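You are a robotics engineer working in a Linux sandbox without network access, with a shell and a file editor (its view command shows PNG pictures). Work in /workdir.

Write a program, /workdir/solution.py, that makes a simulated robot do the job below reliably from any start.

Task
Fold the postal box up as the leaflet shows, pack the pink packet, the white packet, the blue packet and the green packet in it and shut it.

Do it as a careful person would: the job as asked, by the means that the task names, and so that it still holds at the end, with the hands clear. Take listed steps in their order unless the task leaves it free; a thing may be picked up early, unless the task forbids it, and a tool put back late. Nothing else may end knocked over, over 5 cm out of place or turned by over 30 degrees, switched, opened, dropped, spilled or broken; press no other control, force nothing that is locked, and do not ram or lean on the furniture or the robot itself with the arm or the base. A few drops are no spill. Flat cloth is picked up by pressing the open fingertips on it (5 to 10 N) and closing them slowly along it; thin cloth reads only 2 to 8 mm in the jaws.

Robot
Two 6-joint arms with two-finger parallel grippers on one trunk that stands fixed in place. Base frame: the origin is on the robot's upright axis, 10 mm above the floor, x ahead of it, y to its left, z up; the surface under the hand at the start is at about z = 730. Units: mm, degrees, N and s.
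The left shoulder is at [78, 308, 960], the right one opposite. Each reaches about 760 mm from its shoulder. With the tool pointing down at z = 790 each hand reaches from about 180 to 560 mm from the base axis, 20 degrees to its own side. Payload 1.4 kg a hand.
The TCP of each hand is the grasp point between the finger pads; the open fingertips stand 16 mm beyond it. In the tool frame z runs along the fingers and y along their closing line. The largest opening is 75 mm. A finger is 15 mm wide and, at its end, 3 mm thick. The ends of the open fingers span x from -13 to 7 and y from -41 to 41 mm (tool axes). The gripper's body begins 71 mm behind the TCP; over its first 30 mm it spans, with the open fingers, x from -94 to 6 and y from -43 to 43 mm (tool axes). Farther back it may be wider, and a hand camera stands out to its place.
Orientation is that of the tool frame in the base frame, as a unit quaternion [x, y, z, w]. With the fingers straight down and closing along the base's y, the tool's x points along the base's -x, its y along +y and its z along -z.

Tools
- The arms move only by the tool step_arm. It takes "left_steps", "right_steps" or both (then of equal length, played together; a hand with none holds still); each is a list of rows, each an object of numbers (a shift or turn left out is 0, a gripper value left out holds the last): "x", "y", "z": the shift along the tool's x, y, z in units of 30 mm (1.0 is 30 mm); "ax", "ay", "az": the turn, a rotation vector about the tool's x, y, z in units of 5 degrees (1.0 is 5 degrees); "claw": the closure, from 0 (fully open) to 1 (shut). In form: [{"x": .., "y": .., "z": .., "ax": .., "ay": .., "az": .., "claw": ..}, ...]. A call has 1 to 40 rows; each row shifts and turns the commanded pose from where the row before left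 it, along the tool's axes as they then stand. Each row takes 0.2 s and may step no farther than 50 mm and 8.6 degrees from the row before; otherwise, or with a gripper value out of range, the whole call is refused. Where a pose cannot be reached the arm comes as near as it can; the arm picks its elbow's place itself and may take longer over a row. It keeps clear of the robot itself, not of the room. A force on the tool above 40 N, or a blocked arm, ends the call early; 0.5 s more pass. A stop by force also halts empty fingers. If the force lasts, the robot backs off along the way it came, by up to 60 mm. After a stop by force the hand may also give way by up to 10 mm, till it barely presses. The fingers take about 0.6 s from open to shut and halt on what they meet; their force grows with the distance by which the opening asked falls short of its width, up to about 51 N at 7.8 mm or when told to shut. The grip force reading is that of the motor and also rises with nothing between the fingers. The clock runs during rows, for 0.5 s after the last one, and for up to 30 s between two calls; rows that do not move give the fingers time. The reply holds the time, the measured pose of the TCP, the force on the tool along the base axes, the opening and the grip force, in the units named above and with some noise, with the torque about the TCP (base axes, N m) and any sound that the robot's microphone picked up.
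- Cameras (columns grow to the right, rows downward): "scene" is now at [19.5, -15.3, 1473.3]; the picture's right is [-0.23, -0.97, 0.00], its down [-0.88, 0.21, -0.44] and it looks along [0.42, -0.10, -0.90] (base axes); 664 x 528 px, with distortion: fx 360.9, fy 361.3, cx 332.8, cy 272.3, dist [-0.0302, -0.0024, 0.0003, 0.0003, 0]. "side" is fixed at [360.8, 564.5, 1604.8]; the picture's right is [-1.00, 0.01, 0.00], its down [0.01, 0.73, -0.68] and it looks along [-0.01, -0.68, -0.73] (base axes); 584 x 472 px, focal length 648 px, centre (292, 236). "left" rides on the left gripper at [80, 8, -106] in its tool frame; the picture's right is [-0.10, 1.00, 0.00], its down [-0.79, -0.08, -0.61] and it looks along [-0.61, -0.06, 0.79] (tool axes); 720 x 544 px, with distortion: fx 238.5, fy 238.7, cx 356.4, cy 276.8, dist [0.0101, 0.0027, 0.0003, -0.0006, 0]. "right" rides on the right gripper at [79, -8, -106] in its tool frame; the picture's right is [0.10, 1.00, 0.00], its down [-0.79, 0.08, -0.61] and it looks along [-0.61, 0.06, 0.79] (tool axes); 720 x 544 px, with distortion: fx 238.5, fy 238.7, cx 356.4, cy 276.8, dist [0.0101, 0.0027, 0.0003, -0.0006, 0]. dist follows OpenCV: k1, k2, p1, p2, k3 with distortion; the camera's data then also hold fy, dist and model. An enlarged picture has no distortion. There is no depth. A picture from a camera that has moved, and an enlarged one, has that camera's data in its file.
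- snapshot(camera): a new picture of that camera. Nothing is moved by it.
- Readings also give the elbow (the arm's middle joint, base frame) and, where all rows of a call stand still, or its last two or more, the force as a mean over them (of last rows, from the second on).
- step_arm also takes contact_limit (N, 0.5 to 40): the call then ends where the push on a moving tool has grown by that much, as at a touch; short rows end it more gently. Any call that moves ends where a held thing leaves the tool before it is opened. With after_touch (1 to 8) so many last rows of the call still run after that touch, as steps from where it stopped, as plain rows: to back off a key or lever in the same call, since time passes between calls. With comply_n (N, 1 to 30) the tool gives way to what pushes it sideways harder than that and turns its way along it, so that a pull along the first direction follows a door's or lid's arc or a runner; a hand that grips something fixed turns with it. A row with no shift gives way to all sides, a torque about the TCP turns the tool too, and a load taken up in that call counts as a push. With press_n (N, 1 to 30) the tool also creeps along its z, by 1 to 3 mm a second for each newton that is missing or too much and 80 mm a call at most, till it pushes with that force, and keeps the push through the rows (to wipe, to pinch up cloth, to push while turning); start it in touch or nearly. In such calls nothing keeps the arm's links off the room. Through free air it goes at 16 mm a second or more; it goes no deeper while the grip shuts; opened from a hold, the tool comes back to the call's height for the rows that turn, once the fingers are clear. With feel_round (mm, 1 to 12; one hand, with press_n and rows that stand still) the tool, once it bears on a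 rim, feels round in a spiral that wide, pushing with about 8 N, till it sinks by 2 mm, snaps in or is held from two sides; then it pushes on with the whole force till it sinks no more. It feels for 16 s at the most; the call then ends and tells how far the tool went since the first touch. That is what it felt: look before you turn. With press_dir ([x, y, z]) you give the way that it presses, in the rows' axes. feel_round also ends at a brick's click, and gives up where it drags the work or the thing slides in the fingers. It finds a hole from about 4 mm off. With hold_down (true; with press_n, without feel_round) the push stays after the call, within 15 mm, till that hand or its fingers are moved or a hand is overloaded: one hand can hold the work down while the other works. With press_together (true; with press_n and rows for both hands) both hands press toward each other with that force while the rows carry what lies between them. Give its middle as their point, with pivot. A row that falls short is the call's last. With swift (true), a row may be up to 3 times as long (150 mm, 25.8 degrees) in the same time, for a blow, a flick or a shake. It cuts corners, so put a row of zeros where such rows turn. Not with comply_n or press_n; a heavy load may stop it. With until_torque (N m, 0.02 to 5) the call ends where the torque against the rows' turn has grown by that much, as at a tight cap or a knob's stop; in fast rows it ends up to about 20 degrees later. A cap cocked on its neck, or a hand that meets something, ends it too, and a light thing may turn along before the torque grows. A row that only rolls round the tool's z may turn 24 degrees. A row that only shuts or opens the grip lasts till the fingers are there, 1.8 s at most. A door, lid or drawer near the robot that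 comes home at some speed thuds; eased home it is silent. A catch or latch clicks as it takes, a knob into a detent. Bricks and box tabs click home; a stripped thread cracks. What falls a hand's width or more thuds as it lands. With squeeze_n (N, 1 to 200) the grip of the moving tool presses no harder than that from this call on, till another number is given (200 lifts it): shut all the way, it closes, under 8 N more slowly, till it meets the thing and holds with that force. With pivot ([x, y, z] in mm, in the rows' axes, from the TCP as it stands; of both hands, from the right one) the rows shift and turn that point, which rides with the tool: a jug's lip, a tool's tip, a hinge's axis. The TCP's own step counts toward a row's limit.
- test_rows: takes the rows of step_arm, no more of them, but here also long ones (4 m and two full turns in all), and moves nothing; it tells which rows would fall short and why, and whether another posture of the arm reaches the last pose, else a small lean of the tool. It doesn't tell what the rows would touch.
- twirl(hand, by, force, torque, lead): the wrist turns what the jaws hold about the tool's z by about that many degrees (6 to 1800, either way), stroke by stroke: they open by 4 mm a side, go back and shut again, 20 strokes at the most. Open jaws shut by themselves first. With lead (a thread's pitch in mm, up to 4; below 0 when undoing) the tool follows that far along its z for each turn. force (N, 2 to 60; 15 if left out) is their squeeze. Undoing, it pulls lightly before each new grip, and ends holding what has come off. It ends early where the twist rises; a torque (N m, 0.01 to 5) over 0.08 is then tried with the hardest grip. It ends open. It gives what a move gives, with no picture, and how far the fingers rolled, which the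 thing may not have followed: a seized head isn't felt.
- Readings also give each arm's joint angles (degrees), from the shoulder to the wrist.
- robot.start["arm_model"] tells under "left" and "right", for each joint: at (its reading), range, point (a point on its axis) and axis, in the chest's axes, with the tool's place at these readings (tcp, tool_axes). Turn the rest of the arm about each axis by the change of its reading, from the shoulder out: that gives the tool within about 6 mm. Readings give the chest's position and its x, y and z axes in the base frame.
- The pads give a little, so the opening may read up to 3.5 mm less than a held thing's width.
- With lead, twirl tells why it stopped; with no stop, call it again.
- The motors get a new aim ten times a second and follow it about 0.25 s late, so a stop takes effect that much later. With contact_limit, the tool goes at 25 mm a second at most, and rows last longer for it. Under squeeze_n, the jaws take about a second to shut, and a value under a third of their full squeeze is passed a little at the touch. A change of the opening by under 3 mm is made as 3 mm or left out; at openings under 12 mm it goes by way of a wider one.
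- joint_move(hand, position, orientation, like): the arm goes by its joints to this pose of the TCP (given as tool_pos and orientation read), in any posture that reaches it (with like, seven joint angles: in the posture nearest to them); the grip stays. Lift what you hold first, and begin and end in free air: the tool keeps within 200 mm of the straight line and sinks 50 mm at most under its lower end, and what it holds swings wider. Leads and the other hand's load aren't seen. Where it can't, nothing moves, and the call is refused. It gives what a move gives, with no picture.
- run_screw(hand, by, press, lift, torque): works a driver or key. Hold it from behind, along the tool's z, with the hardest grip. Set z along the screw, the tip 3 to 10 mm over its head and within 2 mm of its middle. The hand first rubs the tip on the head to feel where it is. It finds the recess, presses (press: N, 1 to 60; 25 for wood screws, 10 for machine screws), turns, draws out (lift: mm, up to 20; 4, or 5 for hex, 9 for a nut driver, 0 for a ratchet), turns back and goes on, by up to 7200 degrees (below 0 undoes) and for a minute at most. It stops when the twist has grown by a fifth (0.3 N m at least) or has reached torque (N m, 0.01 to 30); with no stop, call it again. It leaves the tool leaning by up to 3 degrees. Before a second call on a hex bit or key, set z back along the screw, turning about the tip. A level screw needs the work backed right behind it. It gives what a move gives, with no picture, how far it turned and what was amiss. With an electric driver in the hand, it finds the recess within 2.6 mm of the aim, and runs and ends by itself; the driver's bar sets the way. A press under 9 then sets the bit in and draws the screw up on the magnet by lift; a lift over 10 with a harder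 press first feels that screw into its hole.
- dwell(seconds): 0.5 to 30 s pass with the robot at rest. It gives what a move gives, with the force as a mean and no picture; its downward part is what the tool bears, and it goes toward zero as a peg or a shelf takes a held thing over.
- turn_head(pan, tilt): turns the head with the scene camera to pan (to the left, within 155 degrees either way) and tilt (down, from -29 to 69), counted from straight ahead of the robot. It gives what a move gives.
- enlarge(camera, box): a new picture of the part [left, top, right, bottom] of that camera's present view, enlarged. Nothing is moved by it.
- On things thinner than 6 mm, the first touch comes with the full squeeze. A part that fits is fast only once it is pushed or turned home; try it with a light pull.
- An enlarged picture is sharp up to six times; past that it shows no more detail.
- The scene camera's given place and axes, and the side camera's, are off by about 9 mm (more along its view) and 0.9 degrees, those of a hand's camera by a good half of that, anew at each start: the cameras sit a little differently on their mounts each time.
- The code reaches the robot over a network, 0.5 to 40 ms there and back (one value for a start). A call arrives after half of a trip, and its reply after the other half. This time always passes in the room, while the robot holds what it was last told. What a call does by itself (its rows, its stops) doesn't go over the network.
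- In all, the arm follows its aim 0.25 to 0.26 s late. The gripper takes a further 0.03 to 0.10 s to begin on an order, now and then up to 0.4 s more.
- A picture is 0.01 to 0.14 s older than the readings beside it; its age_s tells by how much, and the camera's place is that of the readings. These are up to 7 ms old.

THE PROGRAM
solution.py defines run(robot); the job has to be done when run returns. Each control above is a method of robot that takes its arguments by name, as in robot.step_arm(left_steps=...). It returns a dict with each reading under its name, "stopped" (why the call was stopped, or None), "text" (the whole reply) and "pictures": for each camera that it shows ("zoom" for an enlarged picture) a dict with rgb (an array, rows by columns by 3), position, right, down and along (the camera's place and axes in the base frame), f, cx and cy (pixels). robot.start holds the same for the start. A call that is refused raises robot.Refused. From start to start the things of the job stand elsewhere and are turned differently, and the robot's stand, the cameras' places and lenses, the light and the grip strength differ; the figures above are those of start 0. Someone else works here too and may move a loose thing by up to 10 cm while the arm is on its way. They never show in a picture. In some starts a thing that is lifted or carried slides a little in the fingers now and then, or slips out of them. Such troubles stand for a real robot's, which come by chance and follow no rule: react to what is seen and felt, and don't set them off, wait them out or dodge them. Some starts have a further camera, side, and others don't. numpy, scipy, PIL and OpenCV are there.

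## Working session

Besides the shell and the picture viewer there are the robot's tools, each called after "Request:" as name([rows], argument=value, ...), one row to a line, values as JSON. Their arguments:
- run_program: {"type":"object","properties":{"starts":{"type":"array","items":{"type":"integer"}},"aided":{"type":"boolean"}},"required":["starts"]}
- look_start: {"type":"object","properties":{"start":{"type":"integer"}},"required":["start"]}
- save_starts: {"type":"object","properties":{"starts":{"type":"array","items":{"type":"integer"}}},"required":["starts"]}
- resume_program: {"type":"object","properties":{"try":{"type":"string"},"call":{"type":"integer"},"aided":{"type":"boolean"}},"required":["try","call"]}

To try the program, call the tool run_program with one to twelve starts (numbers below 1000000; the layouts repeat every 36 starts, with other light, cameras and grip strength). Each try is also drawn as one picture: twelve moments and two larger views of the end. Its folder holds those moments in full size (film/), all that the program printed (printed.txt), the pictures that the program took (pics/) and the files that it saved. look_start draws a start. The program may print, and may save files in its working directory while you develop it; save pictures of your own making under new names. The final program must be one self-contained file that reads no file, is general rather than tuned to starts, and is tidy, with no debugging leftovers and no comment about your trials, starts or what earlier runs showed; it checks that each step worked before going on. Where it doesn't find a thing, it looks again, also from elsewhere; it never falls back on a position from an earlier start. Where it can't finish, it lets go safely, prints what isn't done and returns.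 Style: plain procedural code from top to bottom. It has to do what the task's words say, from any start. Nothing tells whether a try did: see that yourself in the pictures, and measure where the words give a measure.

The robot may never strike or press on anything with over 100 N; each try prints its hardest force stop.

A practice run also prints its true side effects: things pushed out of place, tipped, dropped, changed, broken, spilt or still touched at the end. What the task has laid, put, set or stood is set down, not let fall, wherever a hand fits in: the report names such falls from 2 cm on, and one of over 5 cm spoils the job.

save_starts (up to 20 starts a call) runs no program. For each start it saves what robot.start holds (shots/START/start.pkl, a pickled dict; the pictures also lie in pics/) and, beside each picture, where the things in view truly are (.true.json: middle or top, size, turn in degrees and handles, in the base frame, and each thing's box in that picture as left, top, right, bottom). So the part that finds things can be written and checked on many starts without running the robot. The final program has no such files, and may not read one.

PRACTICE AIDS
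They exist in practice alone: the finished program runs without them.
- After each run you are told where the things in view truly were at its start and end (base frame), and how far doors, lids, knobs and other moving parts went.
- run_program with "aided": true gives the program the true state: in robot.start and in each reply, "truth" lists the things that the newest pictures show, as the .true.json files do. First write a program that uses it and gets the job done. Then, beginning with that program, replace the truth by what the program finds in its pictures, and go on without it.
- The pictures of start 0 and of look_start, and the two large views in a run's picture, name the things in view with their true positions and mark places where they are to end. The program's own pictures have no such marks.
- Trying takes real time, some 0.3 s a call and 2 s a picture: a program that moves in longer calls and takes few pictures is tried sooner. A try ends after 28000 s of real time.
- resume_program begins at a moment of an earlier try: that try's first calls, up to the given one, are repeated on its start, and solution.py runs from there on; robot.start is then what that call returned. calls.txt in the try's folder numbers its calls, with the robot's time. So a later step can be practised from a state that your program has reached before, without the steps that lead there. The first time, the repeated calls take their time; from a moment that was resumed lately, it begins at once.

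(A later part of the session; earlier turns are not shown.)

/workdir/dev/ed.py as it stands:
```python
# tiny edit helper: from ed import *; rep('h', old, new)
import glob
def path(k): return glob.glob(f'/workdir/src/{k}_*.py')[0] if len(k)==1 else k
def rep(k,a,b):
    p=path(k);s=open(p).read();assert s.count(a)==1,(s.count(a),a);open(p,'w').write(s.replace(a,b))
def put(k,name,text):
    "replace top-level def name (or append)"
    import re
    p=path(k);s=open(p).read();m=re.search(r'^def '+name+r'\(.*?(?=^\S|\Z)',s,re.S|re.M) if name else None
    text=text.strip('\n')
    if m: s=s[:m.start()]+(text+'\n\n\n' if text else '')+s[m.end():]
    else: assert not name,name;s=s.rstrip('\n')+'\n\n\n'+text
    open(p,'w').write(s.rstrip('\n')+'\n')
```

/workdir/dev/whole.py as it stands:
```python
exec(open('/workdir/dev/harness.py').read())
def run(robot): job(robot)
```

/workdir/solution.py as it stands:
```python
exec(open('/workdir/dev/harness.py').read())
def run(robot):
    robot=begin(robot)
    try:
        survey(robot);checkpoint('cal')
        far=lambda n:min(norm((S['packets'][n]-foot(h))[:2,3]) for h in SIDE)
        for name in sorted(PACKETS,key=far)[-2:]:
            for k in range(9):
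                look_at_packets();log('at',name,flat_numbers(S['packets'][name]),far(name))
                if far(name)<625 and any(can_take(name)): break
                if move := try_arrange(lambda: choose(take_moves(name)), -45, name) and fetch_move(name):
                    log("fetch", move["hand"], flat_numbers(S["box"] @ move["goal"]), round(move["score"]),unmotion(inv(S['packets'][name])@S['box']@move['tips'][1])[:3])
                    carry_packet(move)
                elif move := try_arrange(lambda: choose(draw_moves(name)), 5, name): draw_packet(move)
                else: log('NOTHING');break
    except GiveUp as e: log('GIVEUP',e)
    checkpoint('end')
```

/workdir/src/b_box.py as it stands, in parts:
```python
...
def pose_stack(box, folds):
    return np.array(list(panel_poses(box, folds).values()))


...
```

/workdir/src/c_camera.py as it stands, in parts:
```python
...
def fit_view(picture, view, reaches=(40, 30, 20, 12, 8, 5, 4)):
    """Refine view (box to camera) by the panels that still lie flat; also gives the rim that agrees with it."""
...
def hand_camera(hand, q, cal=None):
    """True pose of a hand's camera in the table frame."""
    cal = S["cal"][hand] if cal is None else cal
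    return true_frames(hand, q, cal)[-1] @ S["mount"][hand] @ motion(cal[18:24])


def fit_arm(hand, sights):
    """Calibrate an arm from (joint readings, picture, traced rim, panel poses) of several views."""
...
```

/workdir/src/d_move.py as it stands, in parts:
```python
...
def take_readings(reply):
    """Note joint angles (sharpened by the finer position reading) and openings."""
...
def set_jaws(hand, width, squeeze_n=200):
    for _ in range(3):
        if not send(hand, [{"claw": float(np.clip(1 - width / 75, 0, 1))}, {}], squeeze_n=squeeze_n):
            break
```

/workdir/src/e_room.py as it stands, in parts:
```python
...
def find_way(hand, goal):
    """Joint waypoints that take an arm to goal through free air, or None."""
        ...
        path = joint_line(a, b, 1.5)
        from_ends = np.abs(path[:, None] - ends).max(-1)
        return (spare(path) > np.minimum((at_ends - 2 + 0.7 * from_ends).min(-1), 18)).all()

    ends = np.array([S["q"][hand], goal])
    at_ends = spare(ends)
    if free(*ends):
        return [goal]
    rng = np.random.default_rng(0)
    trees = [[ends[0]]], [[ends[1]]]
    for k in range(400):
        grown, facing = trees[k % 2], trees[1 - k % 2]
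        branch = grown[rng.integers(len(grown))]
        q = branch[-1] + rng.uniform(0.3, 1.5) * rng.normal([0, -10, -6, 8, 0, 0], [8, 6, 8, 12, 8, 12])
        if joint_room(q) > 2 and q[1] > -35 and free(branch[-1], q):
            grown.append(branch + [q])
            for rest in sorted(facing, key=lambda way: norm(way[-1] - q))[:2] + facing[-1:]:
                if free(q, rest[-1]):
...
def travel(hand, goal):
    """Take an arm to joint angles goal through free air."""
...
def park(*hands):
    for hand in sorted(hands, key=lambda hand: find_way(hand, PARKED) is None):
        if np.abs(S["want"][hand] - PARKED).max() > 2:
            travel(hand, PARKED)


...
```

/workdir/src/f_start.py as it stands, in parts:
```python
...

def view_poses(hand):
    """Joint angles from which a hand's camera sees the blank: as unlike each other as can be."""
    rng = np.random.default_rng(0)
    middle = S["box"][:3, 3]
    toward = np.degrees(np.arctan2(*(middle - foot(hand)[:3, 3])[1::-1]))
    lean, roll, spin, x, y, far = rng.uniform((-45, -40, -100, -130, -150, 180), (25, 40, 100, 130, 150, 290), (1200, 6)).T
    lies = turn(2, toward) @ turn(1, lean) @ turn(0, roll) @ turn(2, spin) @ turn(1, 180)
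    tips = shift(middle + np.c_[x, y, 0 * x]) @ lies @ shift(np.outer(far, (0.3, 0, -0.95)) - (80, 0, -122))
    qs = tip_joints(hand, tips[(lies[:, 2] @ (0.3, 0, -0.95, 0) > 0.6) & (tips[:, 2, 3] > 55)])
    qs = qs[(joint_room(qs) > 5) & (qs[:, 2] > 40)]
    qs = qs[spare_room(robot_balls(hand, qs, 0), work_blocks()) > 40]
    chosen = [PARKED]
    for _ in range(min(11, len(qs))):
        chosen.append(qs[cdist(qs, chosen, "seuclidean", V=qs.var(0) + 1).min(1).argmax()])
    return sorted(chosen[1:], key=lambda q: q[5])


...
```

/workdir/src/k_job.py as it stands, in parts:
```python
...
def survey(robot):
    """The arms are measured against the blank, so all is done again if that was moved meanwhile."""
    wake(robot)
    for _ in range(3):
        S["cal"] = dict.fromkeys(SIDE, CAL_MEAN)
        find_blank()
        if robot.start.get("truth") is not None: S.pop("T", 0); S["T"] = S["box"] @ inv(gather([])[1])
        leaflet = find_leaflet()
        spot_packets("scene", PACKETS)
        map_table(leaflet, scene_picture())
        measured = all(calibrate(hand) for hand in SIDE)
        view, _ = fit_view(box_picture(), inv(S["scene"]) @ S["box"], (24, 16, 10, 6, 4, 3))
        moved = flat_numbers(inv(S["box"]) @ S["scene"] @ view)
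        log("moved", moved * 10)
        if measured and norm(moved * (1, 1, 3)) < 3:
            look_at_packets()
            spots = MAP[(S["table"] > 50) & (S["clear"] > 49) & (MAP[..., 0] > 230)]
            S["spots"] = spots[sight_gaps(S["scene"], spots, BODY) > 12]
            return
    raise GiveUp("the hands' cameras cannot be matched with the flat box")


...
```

```bash
cd /workdir/dev && cat > e_.py <<'E'
from ed import *
rep('f','''def view_poses(hand):''','''def view_poses(hand, seed=0):''')
rep('f','''    rng = np.random.default_rng(0)
    middle''','''    rng = np.random.default_rng(seed)
    middle''')
put('f','calibrate','''
def calibrate(hand, attempt):
    """Learn where an arm's fingertips truly are from how its camera sees the blank's rim. A sight that does not
    go with the others is left out."""
    sights = []
    set_jaws(hand, 0)
    for q in view_poses(hand, attempt):
        if find_way(hand, q) is None:
            continue
        travel(hand, q)
        take_readings(S["robot"].dwell(seconds=0.5))
        picture = S["robot"].snapshot(camera=hand)["pictures"][hand]
        _, traced = fit_view(picture, inv(hand_camera(hand, S["q"][hand])) @ S["box"])
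        if len(traced[0]) >= 70:
            sights.append((S["q"][hand], picture, traced, pose_stack(S["box"], S["folds"])))
            if fit_arm(hand, sights) > 0.55 + 0.15 * attempt and len(sights) > 1:
                sights = min((sights[:i] + sights[i + 1:] for i in range(len(sights))), key=partial(fit_arm, hand))
                fit_arm(hand, sights)
    park(hand)
    log("cal", hand, len(sights), sights and fit_arm(hand, sights) * 100)
    return len(sights) >= 6
''')
rep('k','''    for _ in range(3):
        S["cal"] = dict''','''    for attempt in range(4):
        S["cal"] = dict''')
rep('k','calibrate(hand) for','calibrate(hand, attempt) for')
E
python3 e_.py; cd ..; cat src/d_move.py src/e_room.py
```

```text
# ---------------------------------------------------------------- moving

def read_tcp(reply, hand):
    m = shift(reply[hand + "_tool_pos"])
    m[:3, :3] = Rotation.from_quat(reply[hand + "_orientation"]).as_matrix()
    return m


def take_readings(reply):
    """Note joint angles (sharpened by the finer position reading) and openings."""
    S["reply"] = reply
    S["clicks"] = S.get("clicks", 0) + reply["text"].count("click")
    for hand in SIDE:
        q = np.delete(reply[hand + "_joint angles"], 2)
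        places = (foot(hand) @ arm_frames(hand, q + np.vstack([np.zeros(6), 0.01 * np.eye(6)]))[-1])[:, :3, 3]
        slope = (places[1:] - places[0]).T / 0.01
        miss = reply[hand + "_tool_pos"] - places[0]
        S["q"][hand] = q + slope.T @ np.linalg.solve(slope @ slope.T + 2 * np.eye(3), miss)
        S["width"][hand] = reply[hand + "_width"]


ROW_UNITS = {"x": 30, "y": 30, "z": 30, "ax": 5, "ay": 5, "az": 5}


def step_row(a, b):
    return {key: float(value / size) for value, (key, size) in zip(unmotion(inv(a) @ b), ROW_UNITS.items())}


def send(hand, rows, **options):
    """One call for one hand. Gives why it ended early, if it did."""
    reply = S["robot"].step_arm(**{hand + "_steps": rows}, **options)
    take_readings(reply)
    short = re.search(r"out of reach.*?row (\d+).*?short by ([\d.]+) mm and ([\d.]+)", reply["text"])
    stopped = reply["stopped"] or short and short[0]
    if reply["stopped"]:
        S["aim"] = {arm: read_tcp(reply, arm) for arm in SIDE}
        S["unsure"] = set(SIDE)
    elif short:
        steps = np.array([[row.get(key, 0.0) * size for key, size in ROW_UNITS.items()] for row in rows[:int(short[1])]])
        steps[-1] *= max(1 - norm((float(short[2]), 3 * float(short[3]))) / (norm(steps[-1] * (1, 1, 1, 3, 3, 3)) + 1e-6), 0)
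        for step in steps:
            S["aim"][hand] = S["aim"][hand] @ motion(step)
        S["unsure"].add(hand)
    if stopped: log("STOPPED", stopped)
    if stopped and "left the tool" not in stopped:
        S["shunned"].append((hand, S["q"][hand]))
    return stopped


def play(hand, path, jaws=None, carrying=False, **options):
    """Send a hand along a list of joint aims, one row each. False if it was stopped on the way."""
    poses = [S["aim"][hand]]
    for tcp in foot(hand) @ arm_frames(hand, path)[-1]:
        poses += between(poses[-1], tcp, 45, 8)
    grips = [{}] * len(poses)
    if jaws is not None:
        widths = np.interp(np.linspace(0, 1, len(poses)), np.linspace(0, 1, np.size(jaws)), np.ravel(jaws))
        grips = [{"claw": float(np.clip(1 - width / 75, 0, 1))} for width in widths]
    todo = list(zip(poses, grips))[1:]
    resumed = 0
    while todo:
        todo[:1] = [(pose, todo[0][1]) for pose in between(S["aim"][hand], todo[0][0], 46, 8.2)]
        part = todo[:40]
        starts = [S["aim"][hand]] + [pose for pose, _ in part]
        rows = [{**step_row(start, pose), **grip} for start, (pose, grip) in zip(starts, part)]
        stopped = send(hand, rows, **options)
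        if not stopped:
            S["aim"][hand], todo = part[-1][0], todo[40:]
            continue
        # Card that stops touching both fingers also ends a call; that is no reason to give up.
        left_at = re.search(r"row (\d+).*left the tool", stopped)
        resumed += 1
        if carrying or not left_at or resumed > 4:
            return False
        todo = todo[min(int(left_at.group(1)), len(part)) - 1:]
    return True


def aimed_joints(hand):
    return arm_joints(hand, inv(foot(hand)) @ S["aim"][hand])


def aimed_tip(hand):
    return tip_pose(hand, aimed_joints(hand))


# The joints are springs with friction: N m per degree, and degrees that each trails its aim.
STIFFNESS = np.array([1.4, 1.4, 1.4, 0.175, 0.175, 0.175])
TRAIL = np.array([0.25, 0.8, 0.7, 0.45, 0.5, 0.45])
MOST_LEAD = np.array([4, 4, 4, 12, 12, 4])


def force_lead(hand, q, force, spot=(0, 0, 0)):
    """How far the aims must lead joint angles q for the hand to push with force at that spot of it."""
    tips = tip_pose(hand, q[:, None] + np.vstack([np.zeros(6), 0.01 * np.eye(6)]))
    places = tips[..., :3, 3] + (tips[..., :3, :3] * np.reshape(spot, (-1, 1, 1, 3))).sum(-1)
    levers = (places[:, 1:] - places[:, :1]) / np.radians(0.01) / 1000
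    return (levers * np.reshape(force, (-1, 1, 3))).sum(-1) / STIFFNESS


def follow(hand, path, force=(0, 0, 0), spot=(0, 0, 0), lead=0.0, lowest=-np.inf, **options):
    """Take the joints along path, making up for friction, with the fingertips pushing with force.
    Where that aims them below lowest, they push down that much less."""
    path = np.asarray(path)
    change = np.diff(np.vstack([S["want"][hand], path]), axis=0)
    change[0] = path[0] - S["q"][hand]
    aims = path + TRAIL * np.tanh(change / 0.08) + force_lead(hand, path, force, spot) + lead
    if (below := lowest - tip_pose(hand, aims[-1])[2, 3]) > 0:
        easing = force_lead(hand, path, (0, 0, 5), spot)
        aims += easing * below / (tip_pose(hand, aims[-1] + easing[-1]) - tip_pose(hand, aims[-1]))[2, 3]
    if len(aims) == 1:
        aims = np.nan_to_num(np.linspace(aimed_joints(hand) - aims[0], 0, 4)[1:]) + aims
    S["want"][hand] = path[-1]
    done = play(hand, np.clip(aims, JOINT_LOW + 0.5, JOINT_HIGH - 0.5), **options)
    if not done:
        S["want"][hand] = S["q"][hand]
    return done


def slide(hand, tips, step=10.0, force=(0, 0, 0), **options):
    """Take the fingertips in straight lines through the given poses, step mm a row."""
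    poses = [tip_pose(hand, S["want"][hand])]
    for tip in np.reshape(tips, (-1, 4, 4)):
        poses += between(poses[-1], tip, step, min(6.0, step))
    path = tip_joints(hand, poses[1:])
    path = path[np.isfinite(path).all(1)]
    return len(path) > 0 and follow(hand, path, force, **options)


def set_jaws(hand, width, squeeze_n=200):
    for _ in range(3):
        if not send(hand, [{"claw": float(np.clip(1 - width / 75, 0, 1))}, {}], squeeze_n=squeeze_n):
            break
# ---------------------------------------------------------------- room to move

# The robot as balls: (link, x, y, z, radius) for the arm, (x, y, z, radius) from the fingertips for the hand.
ARM_BALLS = [(1, 0, 0, 20, 50), (1, 0, 0, 105, 45), (1, 0, 0, 185, 45), (1, 0, 0, 264, 58), (2, 50, 0, 55, 52),
             (2, 115, 0, 60, 40), (2, 180, 0, 60, 38), (2, 245, 0, 60, 46), (3, 37, 0, 25, 40),
             (3, 74, 0, 60, 42), (3, 74, 0, 0, 38)]
PALM_BALLS = np.array([(-44, 0, -150, 31), (-44, 0, -122, 31), (-83, 0, -118, 18),
                       (10, 0, -138, 14), (45, 0, -138, 16), (87, 0, -136, 26)]
                      + [(x, y, -95, 19) for x in (-80, -44, -7) for y in (-30, 0, 30)], float)
BODY = len(ARM_BALLS) + len(PALM_BALLS)


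def list_finger_balls():
    balls = []
    for depth in (1, 7, 14, 22, 31, 41, 52, 64, 76):
        radius = np.interp(depth, (0, 28, 70), (1, 3, 12))
        back = np.interp(depth, (0, 48, 60, 68), (-5, -48, -65, -92)) + radius
        for x in np.linspace(7 - radius, back, int((7 - radius - back) / (7 + radius)) + 2):
            balls += [(x, radius, -depth, radius), (x, -radius, -depth, radius)]
    return np.array(balls)


FINGER_BALLS = list_finger_balls()
OUTER_BALLS = np.r_[3:BODY, BODY + np.flatnonzero(np.isin(FINGER_BALLS[:, 2], (-1, -41, -76)))]
PARKED = np.array([-45, 0, 85, 82, 90, 0.0])


def placed(pose, balls):
    centres = balls[..., :3] @ np.swapaxes(pose[..., :3, :3], -1, -2) + pose[..., None, :3, 3]
    return np.concatenate([centres, np.broadcast_to(balls[..., 3:], centres.shape[:-1] + (1,))], -1)


def finger_balls(width):
    return FINGER_BALLS + np.sign(FINGER_BALLS) * [0, 0.5, 0, 0] * np.asarray(width, float)[..., None, None]


def robot_balls(hand, q, width):
    """All balls of one arm, in the table frame: the first BODY of them are not fingers."""
    frames = true_frames(hand, q)
    tip = frames[-1] @ TIP
    return np.concatenate([placed(frames[ball[0]], np.array([ball[1:]], float)) for ball in ARM_BALLS]
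                          + [placed(tip, PALM_BALLS), placed(tip, finger_balls(width))], -2)


def block_gaps(balls, pose, half):
    """Distance of each ball from a block with that middle pose and those half sizes."""
    beyond = np.abs((balls[..., :3] - pose[..., None, :3, 3]) @ pose[..., :3, :3]) - half
    outside = np.maximum(beyond, 0)
    return np.sqrt((outside * outside).sum(-1)) + np.minimum(beyond.max(-1), 0) - balls[..., 3]


def ball_gaps(balls, others):
    """Distance of each ball from the nearest of the others."""
    others = others.reshape(-1, 4)
    gaps = cdist(balls.reshape(-1, 4)[:, :3], others[:, :3]) - others[:, 3]
    return gaps.min(1).reshape(balls.shape[:-1]) - balls[..., 3]


MAP = grid(np.arange(-200, 1000, 10), np.arange(-900, 900, 10), [0]).reshape(120, 180, 3)


def read_map(name, points):
    """How far points lie within the table's edge ("table"), or from what else stands on it ("clear")."""
    cells = np.clip(np.rint((points[..., :2] - MAP[0, 0, :2]) / 10).astype(int), 0, (119, 179))
    return S[name][cells[..., 0], cells[..., 1]]


def trunk_blocks():
    """The robot's shoulder plate and the mast of its head."""
    return [(shift(40, 0, 830 - S["table_z"]), (120, 430, 30)), (shift(-30, 0, 1200 - S["table_z"]), (50, 40, 350))]


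def panel_blocks(box, folds):
    blocks = {}
    for name, pose in panel_poses(box, folds).items():
        outline = np.array(PANELS[name][3])
        low, high = outline.min(0), outline.max(0)
        blocks[name] = (pose @ shift(*(low + high) / 2, CARD / 2), np.r_[(high - low) / 2, CARD / 2])
    return blocks


def work_blocks(box=None, folds=None):
    """The box's panels and the packets, as they are or as they would be."""
    blocks = panel_blocks(S["box"] if box is None else box, {**S["folds"], **(folds or {})})
    for name, pose in S["packets"].items():
        blocks[name] = (pose @ shift(0, 0, PACKETS[name][2] / 2), np.array(PACKETS[name]) / 2)
    return blocks


def spare_room(balls, blocks, touch=()):
    """Millimetres to spare for each pose of an arm. Its fingers may meet what touch names."""
    near = balls[..., 4:, :]
    own = norm(balls[..., 11:, None, :3] - balls[..., None, :3, :3], axis=-1).min(-1) - balls[..., 11:, 3] - 55
    spare = [own.min(-1)] + [block_gaps(near, *block).min(-1) - 8 for block in trunk_blocks() + S["obstacles"]]
    gaps = {name: block_gaps(near, *block) for name, block in blocks.items()}
    gaps["table"] = near[..., 2] - near[..., 3]
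    for name, gap in gaps.items():
        spare.append(1.5 * gap[..., :BODY - 4].min(-1) - 3)
        if name not in touch:
            spare.append(3 * gap[..., BODY - 4:].min(-1) - 3)
    return np.min(spare, axis=0)


def sight_gaps(camera, points, count=len(ARM_BALLS)):
    """Millimetres by which a camera's lines of sight to points clear the leaflet and the first count balls of each arm."""
    lines = np.insert(np.linspace(points, camera[:3, 3], 40)[:32], 3, 0, -1)
    arms = np.vstack([robot_balls(hand, S["q"][hand], 75)[:count] for hand in SIDE])
    return np.min([ball_gaps(lines, arms)] + [block_gaps(lines, *block) for block in S["obstacles"]], (0, 1))


def joint_line(a, b, step):
    return np.linspace(a, b, int(np.abs((b - a) * [1, 1, 1, 0.7, 0.6, 0.6]).max() / step) + 2)


def joint_path(waypoints, step):
    return np.vstack([joint_line(a, b, step)[1:] for a, b in zip(waypoints, waypoints[1:])])


def find_way(hand, goal):
    """Joint waypoints that take an arm to goal through free air, or None."""
    blocks, other = work_blocks(), OTHER[hand]
    others = robot_balls(other, np.array([S["q"][other], aimed_joints(other)]), S["width"][other])

    def spare(path):
        balls = robot_balls(hand, path, S["width"][hand])
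        return np.minimum(spare_room(balls, blocks), ball_gaps(balls, others).min(-1) - 15)

    def free(a, b):
        path = joint_line(a, b, 1.5)
        from_ends = np.abs(path[:, None] - ends).max(-1)
        return (spare(path) > np.minimum((at_ends - 2 + 0.7 * from_ends).min(-1), 18)).all()

    ends = np.array([S["q"][hand], goal])
    at_ends = spare(ends)
    if free(*ends):
        return [goal]
    rng = np.random.default_rng(0)
    trees = [[ends[0]]], [[ends[1]]]
    for k in range(400):
        grown, facing = trees[k % 2], trees[1 - k % 2]
        branch = grown[rng.integers(len(grown))]
        q = branch[-1] + rng.uniform(0.3, 1.5) * rng.normal([0, -10, -6, 8, 0, 0], [8, 6, 8, 12, 8, 12])
        if joint_room(q) > 2 and q[1] > -35 and free(branch[-1], q):
            grown.append(branch + [q])
            for rest in sorted(facing, key=lambda way: norm(way[-1] - q))[:2] + facing[-1:]:
                if free(q, rest[-1]):
                    return (grown[-1] + rest[::-1])[::1 - 2 * (k % 2)][1:]
    return None


def settle(hand):
    """A stop leaves the commanded pose only roughly known; a joint move on the spot sets it anew."""
    q = np.clip(S["q"][hand], JOINT_LOW + 3, JOINT_HIGH - 3)
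    aim = foot(hand) @ arm_frames(hand, q)[-1]
    with suppress(S["robot"].Refused):
        take_readings(S["robot"].joint_move(hand=hand, position=aim[:3, 3].tolist(), like=np.insert(q, 2, 0).tolist(),
                                            orientation=Rotation.from_matrix(aim[:3, :3]).as_quat().tolist()))
        S["aim"][hand], S["want"][hand] = aim, q
        S["unsure"].remove(hand)
    log("settle", hand in S["unsure"], np.abs(S["q"][hand] - q).max())


def travel(hand, goal):
    """Take an arm to joint angles goal through free air."""
    for _ in range(3):
        if hand in S["unsure"]:
            settle(hand)
        way = find_way(hand, goal)
        if way is None:
            break
        if follow(hand, joint_path([S["q"][hand], *way], 5)):
            return
    raise GiveUp(f"the {hand} arm finds no free way")


def park(*hands):
    for hand in sorted(hands, key=lambda hand: find_way(hand, PARKED) is None):
        if np.abs(S["want"][hand] - PARKED).max() > 2:
            travel(hand, PARKED)


# A move is a dict: hand, tips (fingertip poses in the box frame, the first in free air), widths,
# forces (box frame), touch, cost, and the folds or box poses that it brings about on the way.

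def make_move(hand, tips, widths, touch, cost, forces=(0, 0, 0), **more):
    return dict(hand=hand, tips=np.array(tips), widths=np.broadcast_to(widths, len(tips)), touch=touch, cost=cost,
                forces=np.broadcast_to(forces, (len(tips), 3)), **more)


def misgiving(hand, path):
    """A cost for coming near postures in which something has gone wrong during this step."""
    return sum(9 * np.exp(-cdist(path, [q], "sqeuclidean").min() / 500) for arm, q in S["shunned"] if arm == hand)


def within_reach(hand, moves, most):
    """That hand's moves which its joints allow, the most promising first."""
    own = [move for move in moves if move["hand"] == hand]
    for poses in (slice(2, 3), slice(None)):
        if not own:
            return []
        paths = tip_joints(hand, S["box"] @ np.array([move["tips"][poses] for move in own]))
        rooms = joint_room(paths).min(1)
        good = (rooms > 2) & (np.abs(np.diff(paths, axis=1)) < 100).all((1, 2))
        own = [move for move, ok in zip(own, good) if ok]
    found = [{**move, "path": path, "score": min(2 * room, 30) - move["cost"] - misgiving(hand, path)}
             for move, path, room in zip(own, paths[good], rooms[good])]
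    return sorted(found, key=lambda move: -move["score"])[:most]


def with_room(moves):
    """Those of one hand's like moves that have room, each with its millimetres to spare and the balls it sweeps."""
    if not moves:
        return []
    hand, count = moves[0]["hand"], len(moves[0]["tips"])
    path, widths, forces = (np.concatenate([move[key] for move in moves]) for key in ("path", "widths", "forces"))
    folds = {name: np.concatenate([np.broadcast_to(move["folds"][name], count) for move in moves])
             for name in moves[0].get("folds") or ()}
    boxes = np.concatenate([move["boxes"] for move in moves]) if "boxes" in moves[0] else EYE
    aims = path + force_lead(hand, path, forces @ S["box"][:3, :3].T)
    balls, aimed = robot_balls(hand, path, widths), robot_balls(hand, aims, widths)[:, OUTER_BALLS]
    plate = block_gaps(aimed[:, 1:], *trunk_blocks()[0]).min(1)
    spares = np.min([spare_room(balls, work_blocks(S["box"] @ boxes, folds), moves[0]["touch"]), plate - 12,
                     10 * np.minimum(aims - JOINT_LOW - [0, 0, 15, 0, 5, 0], JOINT_HIGH - [0, 0, 0, 0, 5, 0] - aims).min(1),
                     np.where(forces[:, 2] < -5, read_map("table", balls[:, BODY]) - 20, 30)], 0).reshape(-1, count).min(1)
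    swept = np.stack([balls[:, OUTER_BALLS], aimed], 1).reshape(len(moves), count, -1, 4)
    return [{**move, "spare": min(spare, 30), "balls": own, "score": move["score"] - max(42 - gaps.min(), 0)}
            for move, spare, own, gaps in zip(moves, spares, swept, plate.reshape(-1, count)) if spare > 0]


def choose(moves, holds=None, beside=None):
    """The best move, with the best of the holds for the other hand under "hold". None if nothing fits.
    It has to end clear of the balls beside."""
    best = {"score": -np.inf}
    for hand in SIDE:
        own = within_reach(hand, moves, 240)
        helps = with_room(within_reach(OTHER[hand], holds, 300)) if own and holds else []
        if holds and not helps:
            continue
        costs, spares = np.reshape([(30 - hold["score"], hold["spare"]) for hold in helps], (-1, 2)).T
        held = np.array([hold["balls"][-1] for hold in helps])
        ceiling = (spares - costs).max() if holds else 30
        while own and own[0]["score"] + ceiling > best["score"] + 3:
            for move in with_room(own[:20]):
                if beside is not None:
                    move["spare"] = min(move["spare"], ball_gaps(move["balls"][-3:], beside).min() - 18)
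                scores = move["score"] + (np.minimum(move["spare"], spares) - costs if holds else np.r_[move["spare"]])
                hopeful = np.flatnonzero((scores > best["score"]) & (move["spare"] > 0))
                if holds and len(hopeful):
                    gaps = ball_gaps(held[hopeful, 4::3], move["balls"][1::3, 4:len(OUTER_BALLS)]).min(1) - 15
                    hopeful = hopeful[(gaps > 0) & (move["score"] + gaps - costs[hopeful] > best["score"])]
                    gaps = ball_gaps(held[hopeful], move["balls"]).min(1) - 15
                    scores[hopeful] = np.minimum(scores[hopeful], move["score"] + gaps - costs[hopeful])
                    hopeful = hopeful[gaps > 0]
                if len(hopeful):
                    i = hopeful[scores[hopeful].argmax()]
                    best = {**move, "score": scores[i], "hold": helps[i] if holds else None}
            own = own[20:]
    return best if "hand" in best else None


def best_found(moves):
    return max(filter(None, moves), key=lambda move: move["score"], default=None)


def first_found(moves):
    return next(filter(None, moves), None)


def begin_move(move):
    """Bring the hand, with the right opening, to the move's first pose."""
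    hand = move["hand"]
    if abs(S["width"][hand] - move["widths"][0]) > 2:
        set_jaws(hand, move["widths"][0])
    goal = tip_joints(hand, S["box"] @ move["tips"][0])
    travel(hand, goal if joint_room(goal) > -3 else move["path"][0])


def go_through(move, first, last, step=4.0, **options):
    """Play the move's poses first to last, with its forces, step mm a row."""
    tips, forces, widths = [], [], []
    for i in range(first, last + 1):
        part = between(move["tips"][max(i - 1, 0)], move["tips"][i], step, min(step, 6))
        tips += part
        forces += list(np.linspace(move["forces"][max(i - 1, 0)], move["forces"][i], len(part) + 1)[1:])
        widths += list(np.linspace(move["widths"][max(i - 1, 0)], move["widths"][i], len(part) + 1)[1:])
    path = tip_joints(move["hand"], S["box"] @ np.array(tips))
    if not np.isfinite(path).all():
        return False
    options.setdefault("jaws", widths)
    return follow(move["hand"], path, np.array(forces) @ S["box"][:3, :3].T,
                  np.outer(widths, (0, move.get("finger", 0) / 2, 0)), **options)
```

```bash
cd /workdir; cat src/i_pack.py src/j_arrange.py
```

```text
# ---------------------------------------------------------------- the packets

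def is_packed(name):
    return (np.abs((inv(S["box"]) @ S["packets"][name])[:2, 3]) < (85, 100)).all()


def from_packets(points, but):
    """How far points lie from the nearest packet other than the one named."""
    balls = np.insert(np.reshape(points, (-1, 3)) * (1, 1, 0), 3, 0, 1)
    blocks = work_blocks()
    gaps = [block_gaps(balls, *blocks[name]) for name in S["packets"] if name != but]
    return np.min([np.full(len(balls), 999), *gaps], 0).reshape(np.shape(points)[:-1])


def free_slots(name):
    """Places in the box for a packet, clear of the others and of where the wings and the flap will go."""
    for places in (grid((-46, 24), (-44, 44), [90]), grid((-55, -38, 15, 32), (-52, -35, 35, 52), [90]),
                   grid((-40, -10, 20), (-60, -30, 0, 30, 60), (0, 90))):
        slots = flat_pose(*places.T)
        gaps = from_packets(carry(S["box"] @ slots, grid(np.linspace(-36, 36, 5), (-23, 0, 23), [0])), name).min(1)
        if gaps.max() > 5:
            break
    return slots[gaps >= min(gaps.max(), 5)]


@cache
def packet_grips(name, offs):
    """Ways to take a packet by its long sides, cheapest first: the fingertips' poses on it as they come down and once
    the jaws have squared it, and the costs. To reach farther, a leaning hand may take it offs mm from its middle."""
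    half, grips = np.array(PACKETS[name]) / 2, []
    stances = [*product((-28, -14, 0, 15, 28), [0]), *product((-42, -48, -52), offs)]
    for heading, (lean, off), roll, skew in product((0, 180), stances, (0, -12, 12), (0, -18, 18, -34, 34)):
        middle = turn(2, heading) @ shift(off, 0, 2.5 + max(0.55 * abs(roll), -42 - lean))
        lie = shift(lean / 10, 0, 0) @ turn(0, roll) @ pointing(0, lean)
        takes = shift(grid([0], np.arange(-10, 11), [0])) @ middle @ turn(2, skew) @ lie
        gaps = block_gaps(placed(takes, finger_balls(75)), shift(0, 0, half[2]), half).min(1)
        if gaps.max() > 5 and off + abs(skew) / 3 < 31 and middle[2, 3] < half[2]:
            cost = abs(lean + 5) / 4 + abs(roll) * 13 / half[2] + 0.6 * abs(skew) + off + 2 * max(12 - gaps.max(), 0)
            grips.append((takes[gaps.argmax()], middle @ lie, cost))
    return [np.array(column) for column in zip(*sorted(grips, key=lambda grip: grip[2]))]


def carry_moves(name, goals, offs=(0, 14, 24), hands=tuple(SIDE)):
    """Take a packet and set it down at one of the goals (box frame)."""
    takes, grips, costs = packet_grips(name, offs)
    start, width = inv(S["box"]) @ S["packets"][name], PACKETS[name][1]
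    lifts = shift(np.outer((45, 0, 14, 70, 0, 0, 70), (0, 0, 1)))
    return [make_move(hand, lifts @ np.array([start @ takes[i]] * 3 + [goal @ flip @ grips[i]] * 4),
                      (75, 75, width, width, width, width + 14, width + 14), ("table", "floor", name), costs[i], goal=goal, name=name)
            for hand in hands for i in np.flatnonzero(joint_room(tip_joints(hand, S["packets"][name] @ takes)) > 2)[:70]
            for goal, flip in product(goals, turn(2, (0, 180)))]


def take_moves(name):
    return [make_move(move["hand"], move["tips"][:3], 75, move["touch"], move["cost"]) for move in carry_moves(name, [EYE])[::2]]


def can_take(name):
    """For either hand, whether it can take the packet where it lies."""
    moves = take_moves(name)
    return [choose(of_hand(hand, moves)) is not None for hand in SIDE]


def low_way(move):
    """Joint angles that carry the gripped packet to its goal, round things rather than over them, or None.
    The way runs through a grid of detours, heights and steps along the direct line. The raised lid gets a wide berth."""
    hand, half = move["hand"], np.array(PACKETS[move["name"]]) / 2
    load = placed(inv(move["tips"][4]) @ move["goal"], np.insert(grid((-1, -0.3, 0.3, 1), (-1, 0, 1), [0]) * (half - 9) + (0, 0, 11), 3, 11, 1))
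    tips = tip_pose(hand, joint_line(move["path"][1], move["path"][4], 1.8))
    tips[:, 2, 3] = np.linspace(*tips[[0, -1], 2, 3], len(tips))
    detours, heights = np.arange(-100, 261, 20), np.array([14, 28, 44, 62, 76, 95, 120, 150, 180, 210, 240])
    inward = unit((foot(hand) - tips)[:, :3, 3] * (1, 1, 0))
    poses = np.array([shift(detour * inward + np.outer(heights, (0, 0, 1))[:, None]) @ tips for detour in detours])
    qs = tip_joints(hand, poses)
    blocks = {name: (pose, size + 20 * (pose[2, 3] > 58)) for name, (pose, size) in work_blocks().items()}
    spare = np.array([spare_room(np.concatenate([robot_balls(hand, q, 2 * half[1]), placed(pose, load)], -2), blocks)
                      for q, pose in zip(qs, poses)])
    direct = list(detours).index(0)
    spare[direct, :4, [0, -1]] = np.maximum(spare[direct, :4, [0, -1]], 15)
    costs = np.where((joint_room(qs) > 0) & (spare > 3), 500 + np.c_[heights] ** 2 + 100 * np.maximum(25 - spare, 0) ** 2, 1e9)
    totals, beside = np.full(costs.shape, 1e9), ndimage.generate_binary_structure(3, 1)
    totals[direct, 0, -1] = 0
    for _ in range(3 * sum(costs.shape)):
        totals = np.minimum(totals, costs + ndimage.minimum_filter(totals, footprint=beside))
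    way = [(direct, 0, 0)]
    while 0 < totals[way[-1]] < 1e9:
        way.append(min(map(tuple, np.clip(np.argwhere(beside) + way[-1], 1, costs.shape) - 1), key=totals.item))
    return qs[tuple(np.transpose(way))] if len(way) > 1 else None


def lies_there(move):
    """Go to the move's first pose, and tell by the hand's camera whether the packet still lies where it did.
    Two cameras that keep differing are granted more and more."""
    hand, name = move["hand"], move["name"]
    park(OTHER[hand])
    begin_move(move)
    before = S["packets"][name]
    missed = spot_packets(hand, [name], 0.3)
    x, y, yaw = flat_numbers(inv(before) @ S["packets"][name])
    log("there", name, np.r_[x, y, yaw], missed or "")
    off = 35 if missed else max(np.hypot(x, y), 46 * abs(np.sin(np.radians(yaw))))
    S["doubts"] = 0 if off < 16 + 10 * S["doubts"] else S["doubts"] + 1
    return S["doubts"] == 0


def carry_packet(move):
    """Where the grip fails or the packet slips out, the hand comes away empty and the next look tells the rest."""
    hand, name = move["hand"], move["name"]

    def holding():
        return abs(S["width"][hand] - PACKETS[name][1]) < 12

    if not lies_there(move):
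        return
    go_through(move, 1, 1, 8)
    set_jaws(hand, 0, squeeze_n=16)
    log("grip", name, hand, move["score"], S["width"][hand])
    if holding():
        start = S["packets"].pop(name)
        way = low_way(move)
        log("way", way is not None and (len(way), round(tip_pose(hand, way)[:, 2, 3].max())))
        if way is None:
            S["packets"][name] = start
            S["shunned"].append((hand, move["path"][4]))
        elif follow(hand, joint_path([S["q"][hand], *way], 2), carrying=True) and holding():
            slide(hand, S["box"] @ move["tips"][4], 5, carrying=True)
            S["packets"][name] = S["box"] @ move["goal"]
    log("put", name, S["width"][hand], here(hand) - move["tips"][4][:3, 3])
    set_jaws(hand, max(move["widths"][5], S["width"][hand] + 8))
    slide(hand, shift(0, 0, max(78 - tip_pose(hand)[2, 3], 5)) @ tip_pose(hand))


def first_contacts(packet, half, tips, way):
    """How far the shut fingers go along way from each of those poses until they meet the packet,
    and by how much their push then misses its middle."""
    points, way = carry(inv(packet) @ tips, FINGER_EDGES), way @ packet[:3, :3]
    bounds = np.array([-half - points, half - points]) / (way + 1e-9)
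    enter, leave = bounds.min(0).max(-1), bounds.max(0).min(-1)
    enter[enter > leave] = np.inf
    return enter.min(1), np.abs(np.cross(points[np.arange(len(tips)), enter.argmin(1)], way)[:, 2])


def draw_moves(name):
    """Hook the shut fingertips over a packet's far edge and draw it toward an arm."""
    packet, half = work_blocks()[name]
    middle = np.r_[packet[:2, 3], max(2 * half[2] - 15, 7)]
    rim = outline_at(S["box"])[0] * (1, 1, 0)
    edges = carry(LIES, FINGER_EDGES)
    lowest = edges[np.arange(len(LIES)), edges[..., 2].argmin(1)]
    lies = (shift(-lowest * (0, 0, 1)) @ LIES)[norm(lowest, axis=1) < 10]
    moves = []
    for hand, swerve in product(SIDE, range(-75, 76, 15)):
        out = (middle - foot(hand)[:3, 3]) * (1, 1, 0)
        away = carry(turn(2, swerve), unit(out))
        face = max(np.vstack([packet[:3, :2].T, -packet[:3, :2].T]), key=away.dot)
        tips = np.vstack([shift(middle + np.cross(away, (0, 0, aside))) @ lies for aside in (0, -10, 10, -20, 20)])
        tips = tips[joint_room(tip_joints(hand, shift(25 * away) @ tips)) > 2][:300]
        meets, misses = first_contacts(packet, half, tips, -away)
        tips, meets, misses = (values[np.isfinite(meets) & (misses < 12)] for values in (tips, meets, misses))
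        costs = 20 * (1 + tips[:, 2, 2]) + 15 * np.abs(np.cross(away, tips[:, :3, 2])[:, 2]) + 1.5 * misses + 20 * norm(face - away)
        for far in (90, 50):
            way = middle - np.outer(np.linspace(0, far, 7), away)
            gaps = np.min([read_map("clear", way), read_map("table", way), from_packets(way, name), cdist(way * (1, 1, 0), rim).min(1)], 0)
            if norm(out) > 350 and gaps.min() >= min(gaps[0] - 4, 42):
                gain = min(far * unit(out) @ unit(face + away), max(norm(out) - 540, 0)) / 2 + min(gaps[-1], 75) / 2
                steps = way[[0, 0, 0, 1, 2, 3, 4, 5, 6, 6]] - middle + np.outer([50, 22, *[0] * 7, 50], (0, 0, 1)) + np.outer([0, 9, 9, *[0] * 6, 25], away)
                moves += [make_move(hand, inv(S["box"]) @ shift(steps - meet * away) @ tip, 0, ("table", name), cost + 50 - gain, name=name)
                          for tip, meet, cost in zip(tips, meets, costs)]
    return moves


def draw_packet(move):
    log("draw", move["name"], move["score"], flat_numbers(S["packets"][move["name"]]), (S["box"] @ move["tips"][-2])[:3, 3])
    if lies_there(move):
        bear_through(move, 1, 8)
        go_through(move, 9, 9, 8)
# ---------------------------------------------------------------- making room

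# Both arms reach round a box that stands about here, midway between them and across the way they face.
HANDY = np.array([430.0, 10.0, 78.0])


def outline_at(boxes):
    """Points along the edges of the box's panels, for each of those box poses."""
    return carry(np.reshape(boxes, (-1, 4, 4)), (pose_stack(EYE, S["folds"])[EDGE_PANEL] @ EDGES)[::5, :3, 3])


def standing_room(boxes):
    """Millimetres that the box has to spare at each pose: from other things, the robot and the table's edge."""
    points = outline_at(boxes)
    from_trunk = np.where(points[..., 2] > 25, points[..., 0] - 175, np.abs(points[..., :2]).max(-1) - 95)
    gaps = np.minimum(read_map("clear", points) - 18, from_trunk)
    return np.minimum(gaps.min(1), read_map("table", carry(boxes, [(0, 0, 0), (-70, 0, 0)])).min(1) - 65)


def way_to(goal):
    """Box poses from here to goal: along the straight line, or bowed to one side where that lacks room."""
    line = np.array([S["box"]] + between(S["box"], goal, 25, 5))
    bulge = np.outer(np.sin(np.linspace(0, np.pi, len(line))), (0, 1, 0))
    return max((line @ shift(bow * bulge) for bow in (0, 25, -25, 50)), key=lambda way: min(standing_room(way[1:]).min(), 0))


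def swept_to(goal):
    """Balls for the room that the box takes on its way to goal."""
    way = way_to(goal)[1:]
    inner = carry(way, grid((-200, -130, -60, 0, 60), (-60, 0, 60), [0]))
    radii = np.r_[np.minimum(7 * np.arange(1, len(way)), 14), 24]
    return np.insert(np.concatenate([outline_at(way), inner], 1), 3, np.c_[radii], 2).reshape(-1, 4)


def packets_in_way(balls):
    blocks = work_blocks()
    return [name for name in S["packets"] if not is_packed(name) and block_gaps(balls, *blocks[name]).min() < 0]


def free_spots(name, balls):
    """Spots on the table for a packet that are clear of the balls, and what each costs either hand."""
    spots = S["spots"][from_packets(S["spots"], name) > 62]
    handy = np.interp(cdist(spots, swept_to(flat_pose(*HANDY))[::3, :3]).min(1), (50, 170, 400), (20, -5, 10))
    handy += norm(spots - S["packets"][name][:3, 3], axis=1) / 50
    costs = []
    for hand in SIDE:
        ways = (foot(hand)[:3, 3] - spots) * (1, 1, 0)
        arm = np.insert(spots + [share * ways + (0, 0, z) for share, z in ((0, 60), (0, 150), (0.2, 280), (0.5, 330))], 3, 0, -1)
        cramped = np.interp(block_gaps(arm, *S["obstacles"][0]).min(0), (40, 130), (60, 0))
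        costs.append(handy + cramped + np.interp(norm(ways, axis=1), (200, 300, 560, 660, 680), (40, 0, 0, 25, 99)))
    costs = np.array(costs)
    spots, costs = spots[costs.min(0) < 70], costs[:, costs.min(0) < 70]
    free = ball_gaps(np.insert(spots, 3, 45, 1), balls[balls[:, 2] - balls[:, 3] < 45]) > 0
    return spots[free], costs[:, free]


def aside_move(name, balls):
    """The best way to put a packet down clear of the balls."""
    spots, all_costs = free_spots(name, balls)
    for _ in range(3):
        moves = []
        for (hand, costs), _ in product(zip(SIDE, all_costs), range(4)):
            if (costs < 70).any():
                i = costs.argmin()
                x, y = spots[i, :2] - foot(hand)[:2, 3]
                place = inv(S["box"]) @ flat_pose(*spots[i, :2], np.degrees(np.arctan2(y, x)))
                moves += [{**move, "cost": move["cost"] + costs[i]} for move in carry_moves(name, [place], hands=[hand])]
                costs[norm(spots - spots[i], axis=1) < 60] = np.inf
        if move := choose(moves):
            return move
    return None


def fetch_move(name):
    """The best way to lay a packet somewhere else beside the box."""
    return aside_move(name, np.vstack([swept_to(S["box"]), S["packets"][name][:, 3]]))


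def shift_box(pose):
    """Note that the box, with what is packed in it, now stands at pose."""
    S["packets"] = {name: pose @ inv(S["box"]) @ own if is_packed(name) else own for name, own in S["packets"].items()}
    S["box"] = pose


def rate_place(plan, goal, needed, takers):
    """How well plan() would do with the box at goal, and the room that has to be cleared of packets for it.
    As a last resort the box shoves a packet aside that no hand can move."""
    here, packets, swept = S["box"], S["packets"], swept_to(goal)
    best, shoved = (-99, swept), set(packets_in_way(swept)) - {needed}
    for gone in () if needed in packets_in_way(swept - (0, 0, 0, 12)) else (set(packets), shoved):
        S["packets"] = {name: pose for name, pose in packets.items() if name not in gone or name == needed or is_packed(name)}
        shift_box(goal)
        move = plan()
        S["box"], S["packets"] = here, packets
        if not move:
            break
        balls = np.vstack([swept, move["balls"].reshape(-1, 4) + (0, 0, 0, 12)])
        blocking = gone & set(packets_in_way(balls)) - {needed}
        stuck = {name for name in blocking if (free_spots(name, balls)[1][takers[name]] < 60).any(0).sum() < 30 * len(blocking) - 22}
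        if stuck <= shoved:
            best = max(best, (min(move["score"], 50) - 8 * len(blocking) - 20 * len(stuck), balls), key=lambda option: option[0])
        if blocking == shoved:
            break
    return best


def standing_walls():
    return [name for name in ("left side", "right side", "front") if S["folds"][name] > 52]


def out_of_sight(boxes):
    """A cost for box poses at which the scene camera cannot see all four ears."""
    corners = carry(boxes, grid((-140, 140), (-110, 110), [0]))
    return np.interp(HIDDEN_UP_TO - corners[..., 0].min(-1), (-10, 50), (0, 30))


def best_place(plan, needed):
    """The rating of the box pose at which plan() does best, that pose, and the room to clear for it.
    Poses are tried far apart at first, and then round the best so far."""
    places = HANDY + grid(np.arange(-120, 161, 20), np.arange(-220, 161, 20), np.arange(-48, 25, 6))
    places = np.vstack([flat_numbers(S["box"]), places[(standing_room(flat_pose(*places.T)) > 0) & bool(standing_walls())]])
    boxes, scaled = flat_pose(*places.T), places * (1, 0.6, 3)
    corners = read_map("table", carry(boxes, grid((-90, 90), (-105, 105), [0]))).min(1)
    costs = 0.15 * np.maximum(10 - corners, 0) + 0.04 * norm(scaled - HANDY * (1, 0.6, 3), axis=1) + out_of_sight(boxes)
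    crowding = sum(cdist(carry(boxes, [(40, 0, 0)])[:, 0], [pose[:3, 3]])[:, 0] < 190 for pose in S["packets"].values())
    takers = {name: can_take(name) for name in S["packets"] if not is_packed(name)}
    ratings, rooms, untried = {}, {}, np.full(len(places), 200.0)
    while len(ratings) < 70 and untried.max() > 0 and max(ratings.values(), default=0) < 42 - len(ratings) / 4:
        best = max(ratings, key=ratings.get, default=0)
        near_best = len(ratings) % 20 > 11 and ratings[best] > -50
        pull = 3 * costs + 12 * crowding + near_best * norm(scaled - scaled[best], axis=1) * 0.9
        i = np.where(untried > 0, untried - pull, -np.inf).argmax() if ratings else 0
        room = standing_room(way_to(boxes[i]))
        untried[i] = 0
        if (squeeze := max(min(room[0], 0) - room.min(), 0)) < 11:
            untried = np.minimum(untried, norm(scaled - scaled[i], axis=1))
            rating, rooms[i] = rate_place(plan, boxes[i], needed, takers)
            ratings[i] = rating - costs[i] - 2 * squeeze - 4 * (i > 0)
    best = max(ratings, key=ratings.get)
    log("place", places[best], ratings[best], len(ratings), "overhang", -corners[best])
    return ratings[best] + costs[0], boxes[best], rooms[best]


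def clear_room(balls, needed):
    for _ in range(10):
        look_at_packets()
        names = [name for name in packets_in_way(balls) if name != needed]
        if move := first_found(aside_move(name, balls) for name in names):
            log("aside", move["name"], flat_numbers(S["packets"][move["name"]]), move["hand"], flat_numbers(S["box"] @ move["goal"]), round(move["score"]))
            carry_packet(move)
        elif move := first_found(choose(draw_moves(name)) for name in names if not any(can_take(name))):
            draw_packet(move)
        else:
            break


def move_box(goal):
    """Tow the box to goal by one of its standing walls, if need be in stages."""
    for _ in range(4):
        way = inv(S["box"]) @ way_to(goal)
        if norm(flat_numbers(way[-1]) * (1, 1, 3)) < 12:
            break
        move = first_found(choose(tow_moves(standing_walls(), way[1:int(share * len(way)) + 2])) for share in (1, 0.6, 0.3))
        log("tow", flat_numbers(S["box"]), move and (move["hand"], flat_numbers(S["box"] @ move["boxes"][-1]), round(move["score"])), packets_in_way(swept_to(goal)))
        if move:
            tow(move)
            look(move["name"])


def try_arrange(plan, fair=25, needed=None):
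    """The move that plan() chooses, if any. Where it finds none that rates fair, the box is first given a better place,
    and packets other than the one needed are set aside."""
    move = plan()
    for _ in range(3):
        if move and move["score"] - out_of_sight(S["box"]) * (len(standing_walls()) > 1) > fair:
            break
        rating, goal, room = best_place(plan, needed)
        if rating < (move["score"] - 6 if move else min(fair - 40, -50)):
            break
        clear_room(room, needed)
        move_box(goal)
        move, fair = plan(), min(fair, rating - 10)
    return move


def arrange(plan, fair=25):
    if move := try_arrange(plan, fair):
        return move
    raise GiveUp("the arms find no room for the next step")
```

```bash
cd /workdir; cp dev/whole.py solution.py; cat dev/dry.py | head -60; dev/dryall 20 33
```

```text
# dry run against a kinematic stand-in: dry.py [nchars] runs solution.py; dry.py L 3 4 5 runs the job on layouts
import os,sys,time
src=open('/workdir/solution.py').read()
exec(src);exec(open('/workdir/dev/fakesurvey.py').read())
class Fake:
    Refused=RuntimeError
    start={'truth':[]}
    def __init__(s): s.p=None;s.sq=200
    def rep(s):
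        if s.p is None: s.p={h:foot(h)@arm_frames(h,S['q'][h])[-1] for h in SIDE};s.w=dict(S['width'])
        r={'stopped':None,'text':'','truth':[],'pictures':{}}
        for h in SIDE:
            q=arm_joints(h,inv(foot(h))@s.p[h]);assert np.isfinite(q).all(),'unreachable'
            r.update({h+'_tool_pos':s.p[h][:3,3],h+'_orientation':Rotation.from_matrix(s.p[h][:3,:3]).as_quat(),h+'_joint angles':np.insert(q,2,0),h+'_width':s.w[h],h+'_finger_force':0,h+'_ft_force':np.zeros(3)})
        return r
    def step_arm(s,**k):
        s.rep()
        for h in SIDE:
            rows=k.get(h+'_steps') or []
            assert len(rows)<=40
            for r in rows:
                if 'squeeze_n' in k: s.sq=k['squeeze_n']
                if 'claw' in r: s.w[h]=max(75*(1-r['claw']),42 if s.sq==16 else 2.3)
            if rows: s.p[h]=foot(h)@arm_frames(h,S['want'][h])[-1]
        return s.rep()
    def __getattr__(s,n): return lambda **k:s.rep()
def look(*a,others=()):
    park(*SIDE)
    if LOCKED in others: S['folds'].update(LOCKED)
def look_at_packets(): park(*SIDE)
def calibrate(h): return True
def lies_there(m): park(OTHER[m['hand']]);begin_move(m);return True
def seat_tabs(*a): S['clicks']=2
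_bt=bear_through
def bear_through(*a,**k): return _bt(*a,**k) or bool(k.get('sinking'))
_dp=draw_packet
def draw_packet(m): _dp(m);S['packets'][m['name']]=shift((S['box']@(m['tips'][-2]-m['tips'][2]))[:3,3])@S['packets'][m['name']]
def survey(robot): fake_survey(LAYOUT);mkspots();S["locked"]={}
LAYOUT=int(os.environ.get('FROM',26))
if sys.argv[1:2]==['L']:
    for LAYOUT in map(int,sys.argv[2:]):
        os.makedirs(f'/tmp/dry/{LAYOUT}',exist_ok=True);os.chdir(f'/tmp/dry/{LAYOUT}');t=time.time();S.clear()
        job(Fake());o=open('o.txt').read().split('\n')
        sc=[(float(l.split()[3]),l.split()[1]) for l in o if l.split()[1:2] and l.split()[1] in('lift','nip','push','lead','roll','shut')]
        print(LAYOUT,round(time.time()-t),'s',*[f"{k} {sum(' '+k+' ' in l for l in o)}" for k in('place','tow','aside','draw')],'low',*[f'{k}{v:.0f}' for v,k in sorted(sc)[:3]],'|',o[-3][:60] if 'GIVEUP' in o[-3] else 'ok',[l.split()[2] for l in o if 'DONE' in l][-1:],flush=True)
else:
    os.makedirs('/tmp/dry',exist_ok=True);os.chdir('/tmp/dry');t=time.time()
    try: run(Fake())
    finally: print(open('o.txt').read()[-int(sys.argv[1]) if len(sys.argv)>1 else -1500:],'dry time',round(time.time()-t,1))
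20 65 s place 5 tow 4 aside 1 draw 0 low push26 lift26 roll36 | ok ['9']
33 110 s place 5 tow 4 aside 16 draw 0 low push7 push20 lead26 | ok ['9']
```

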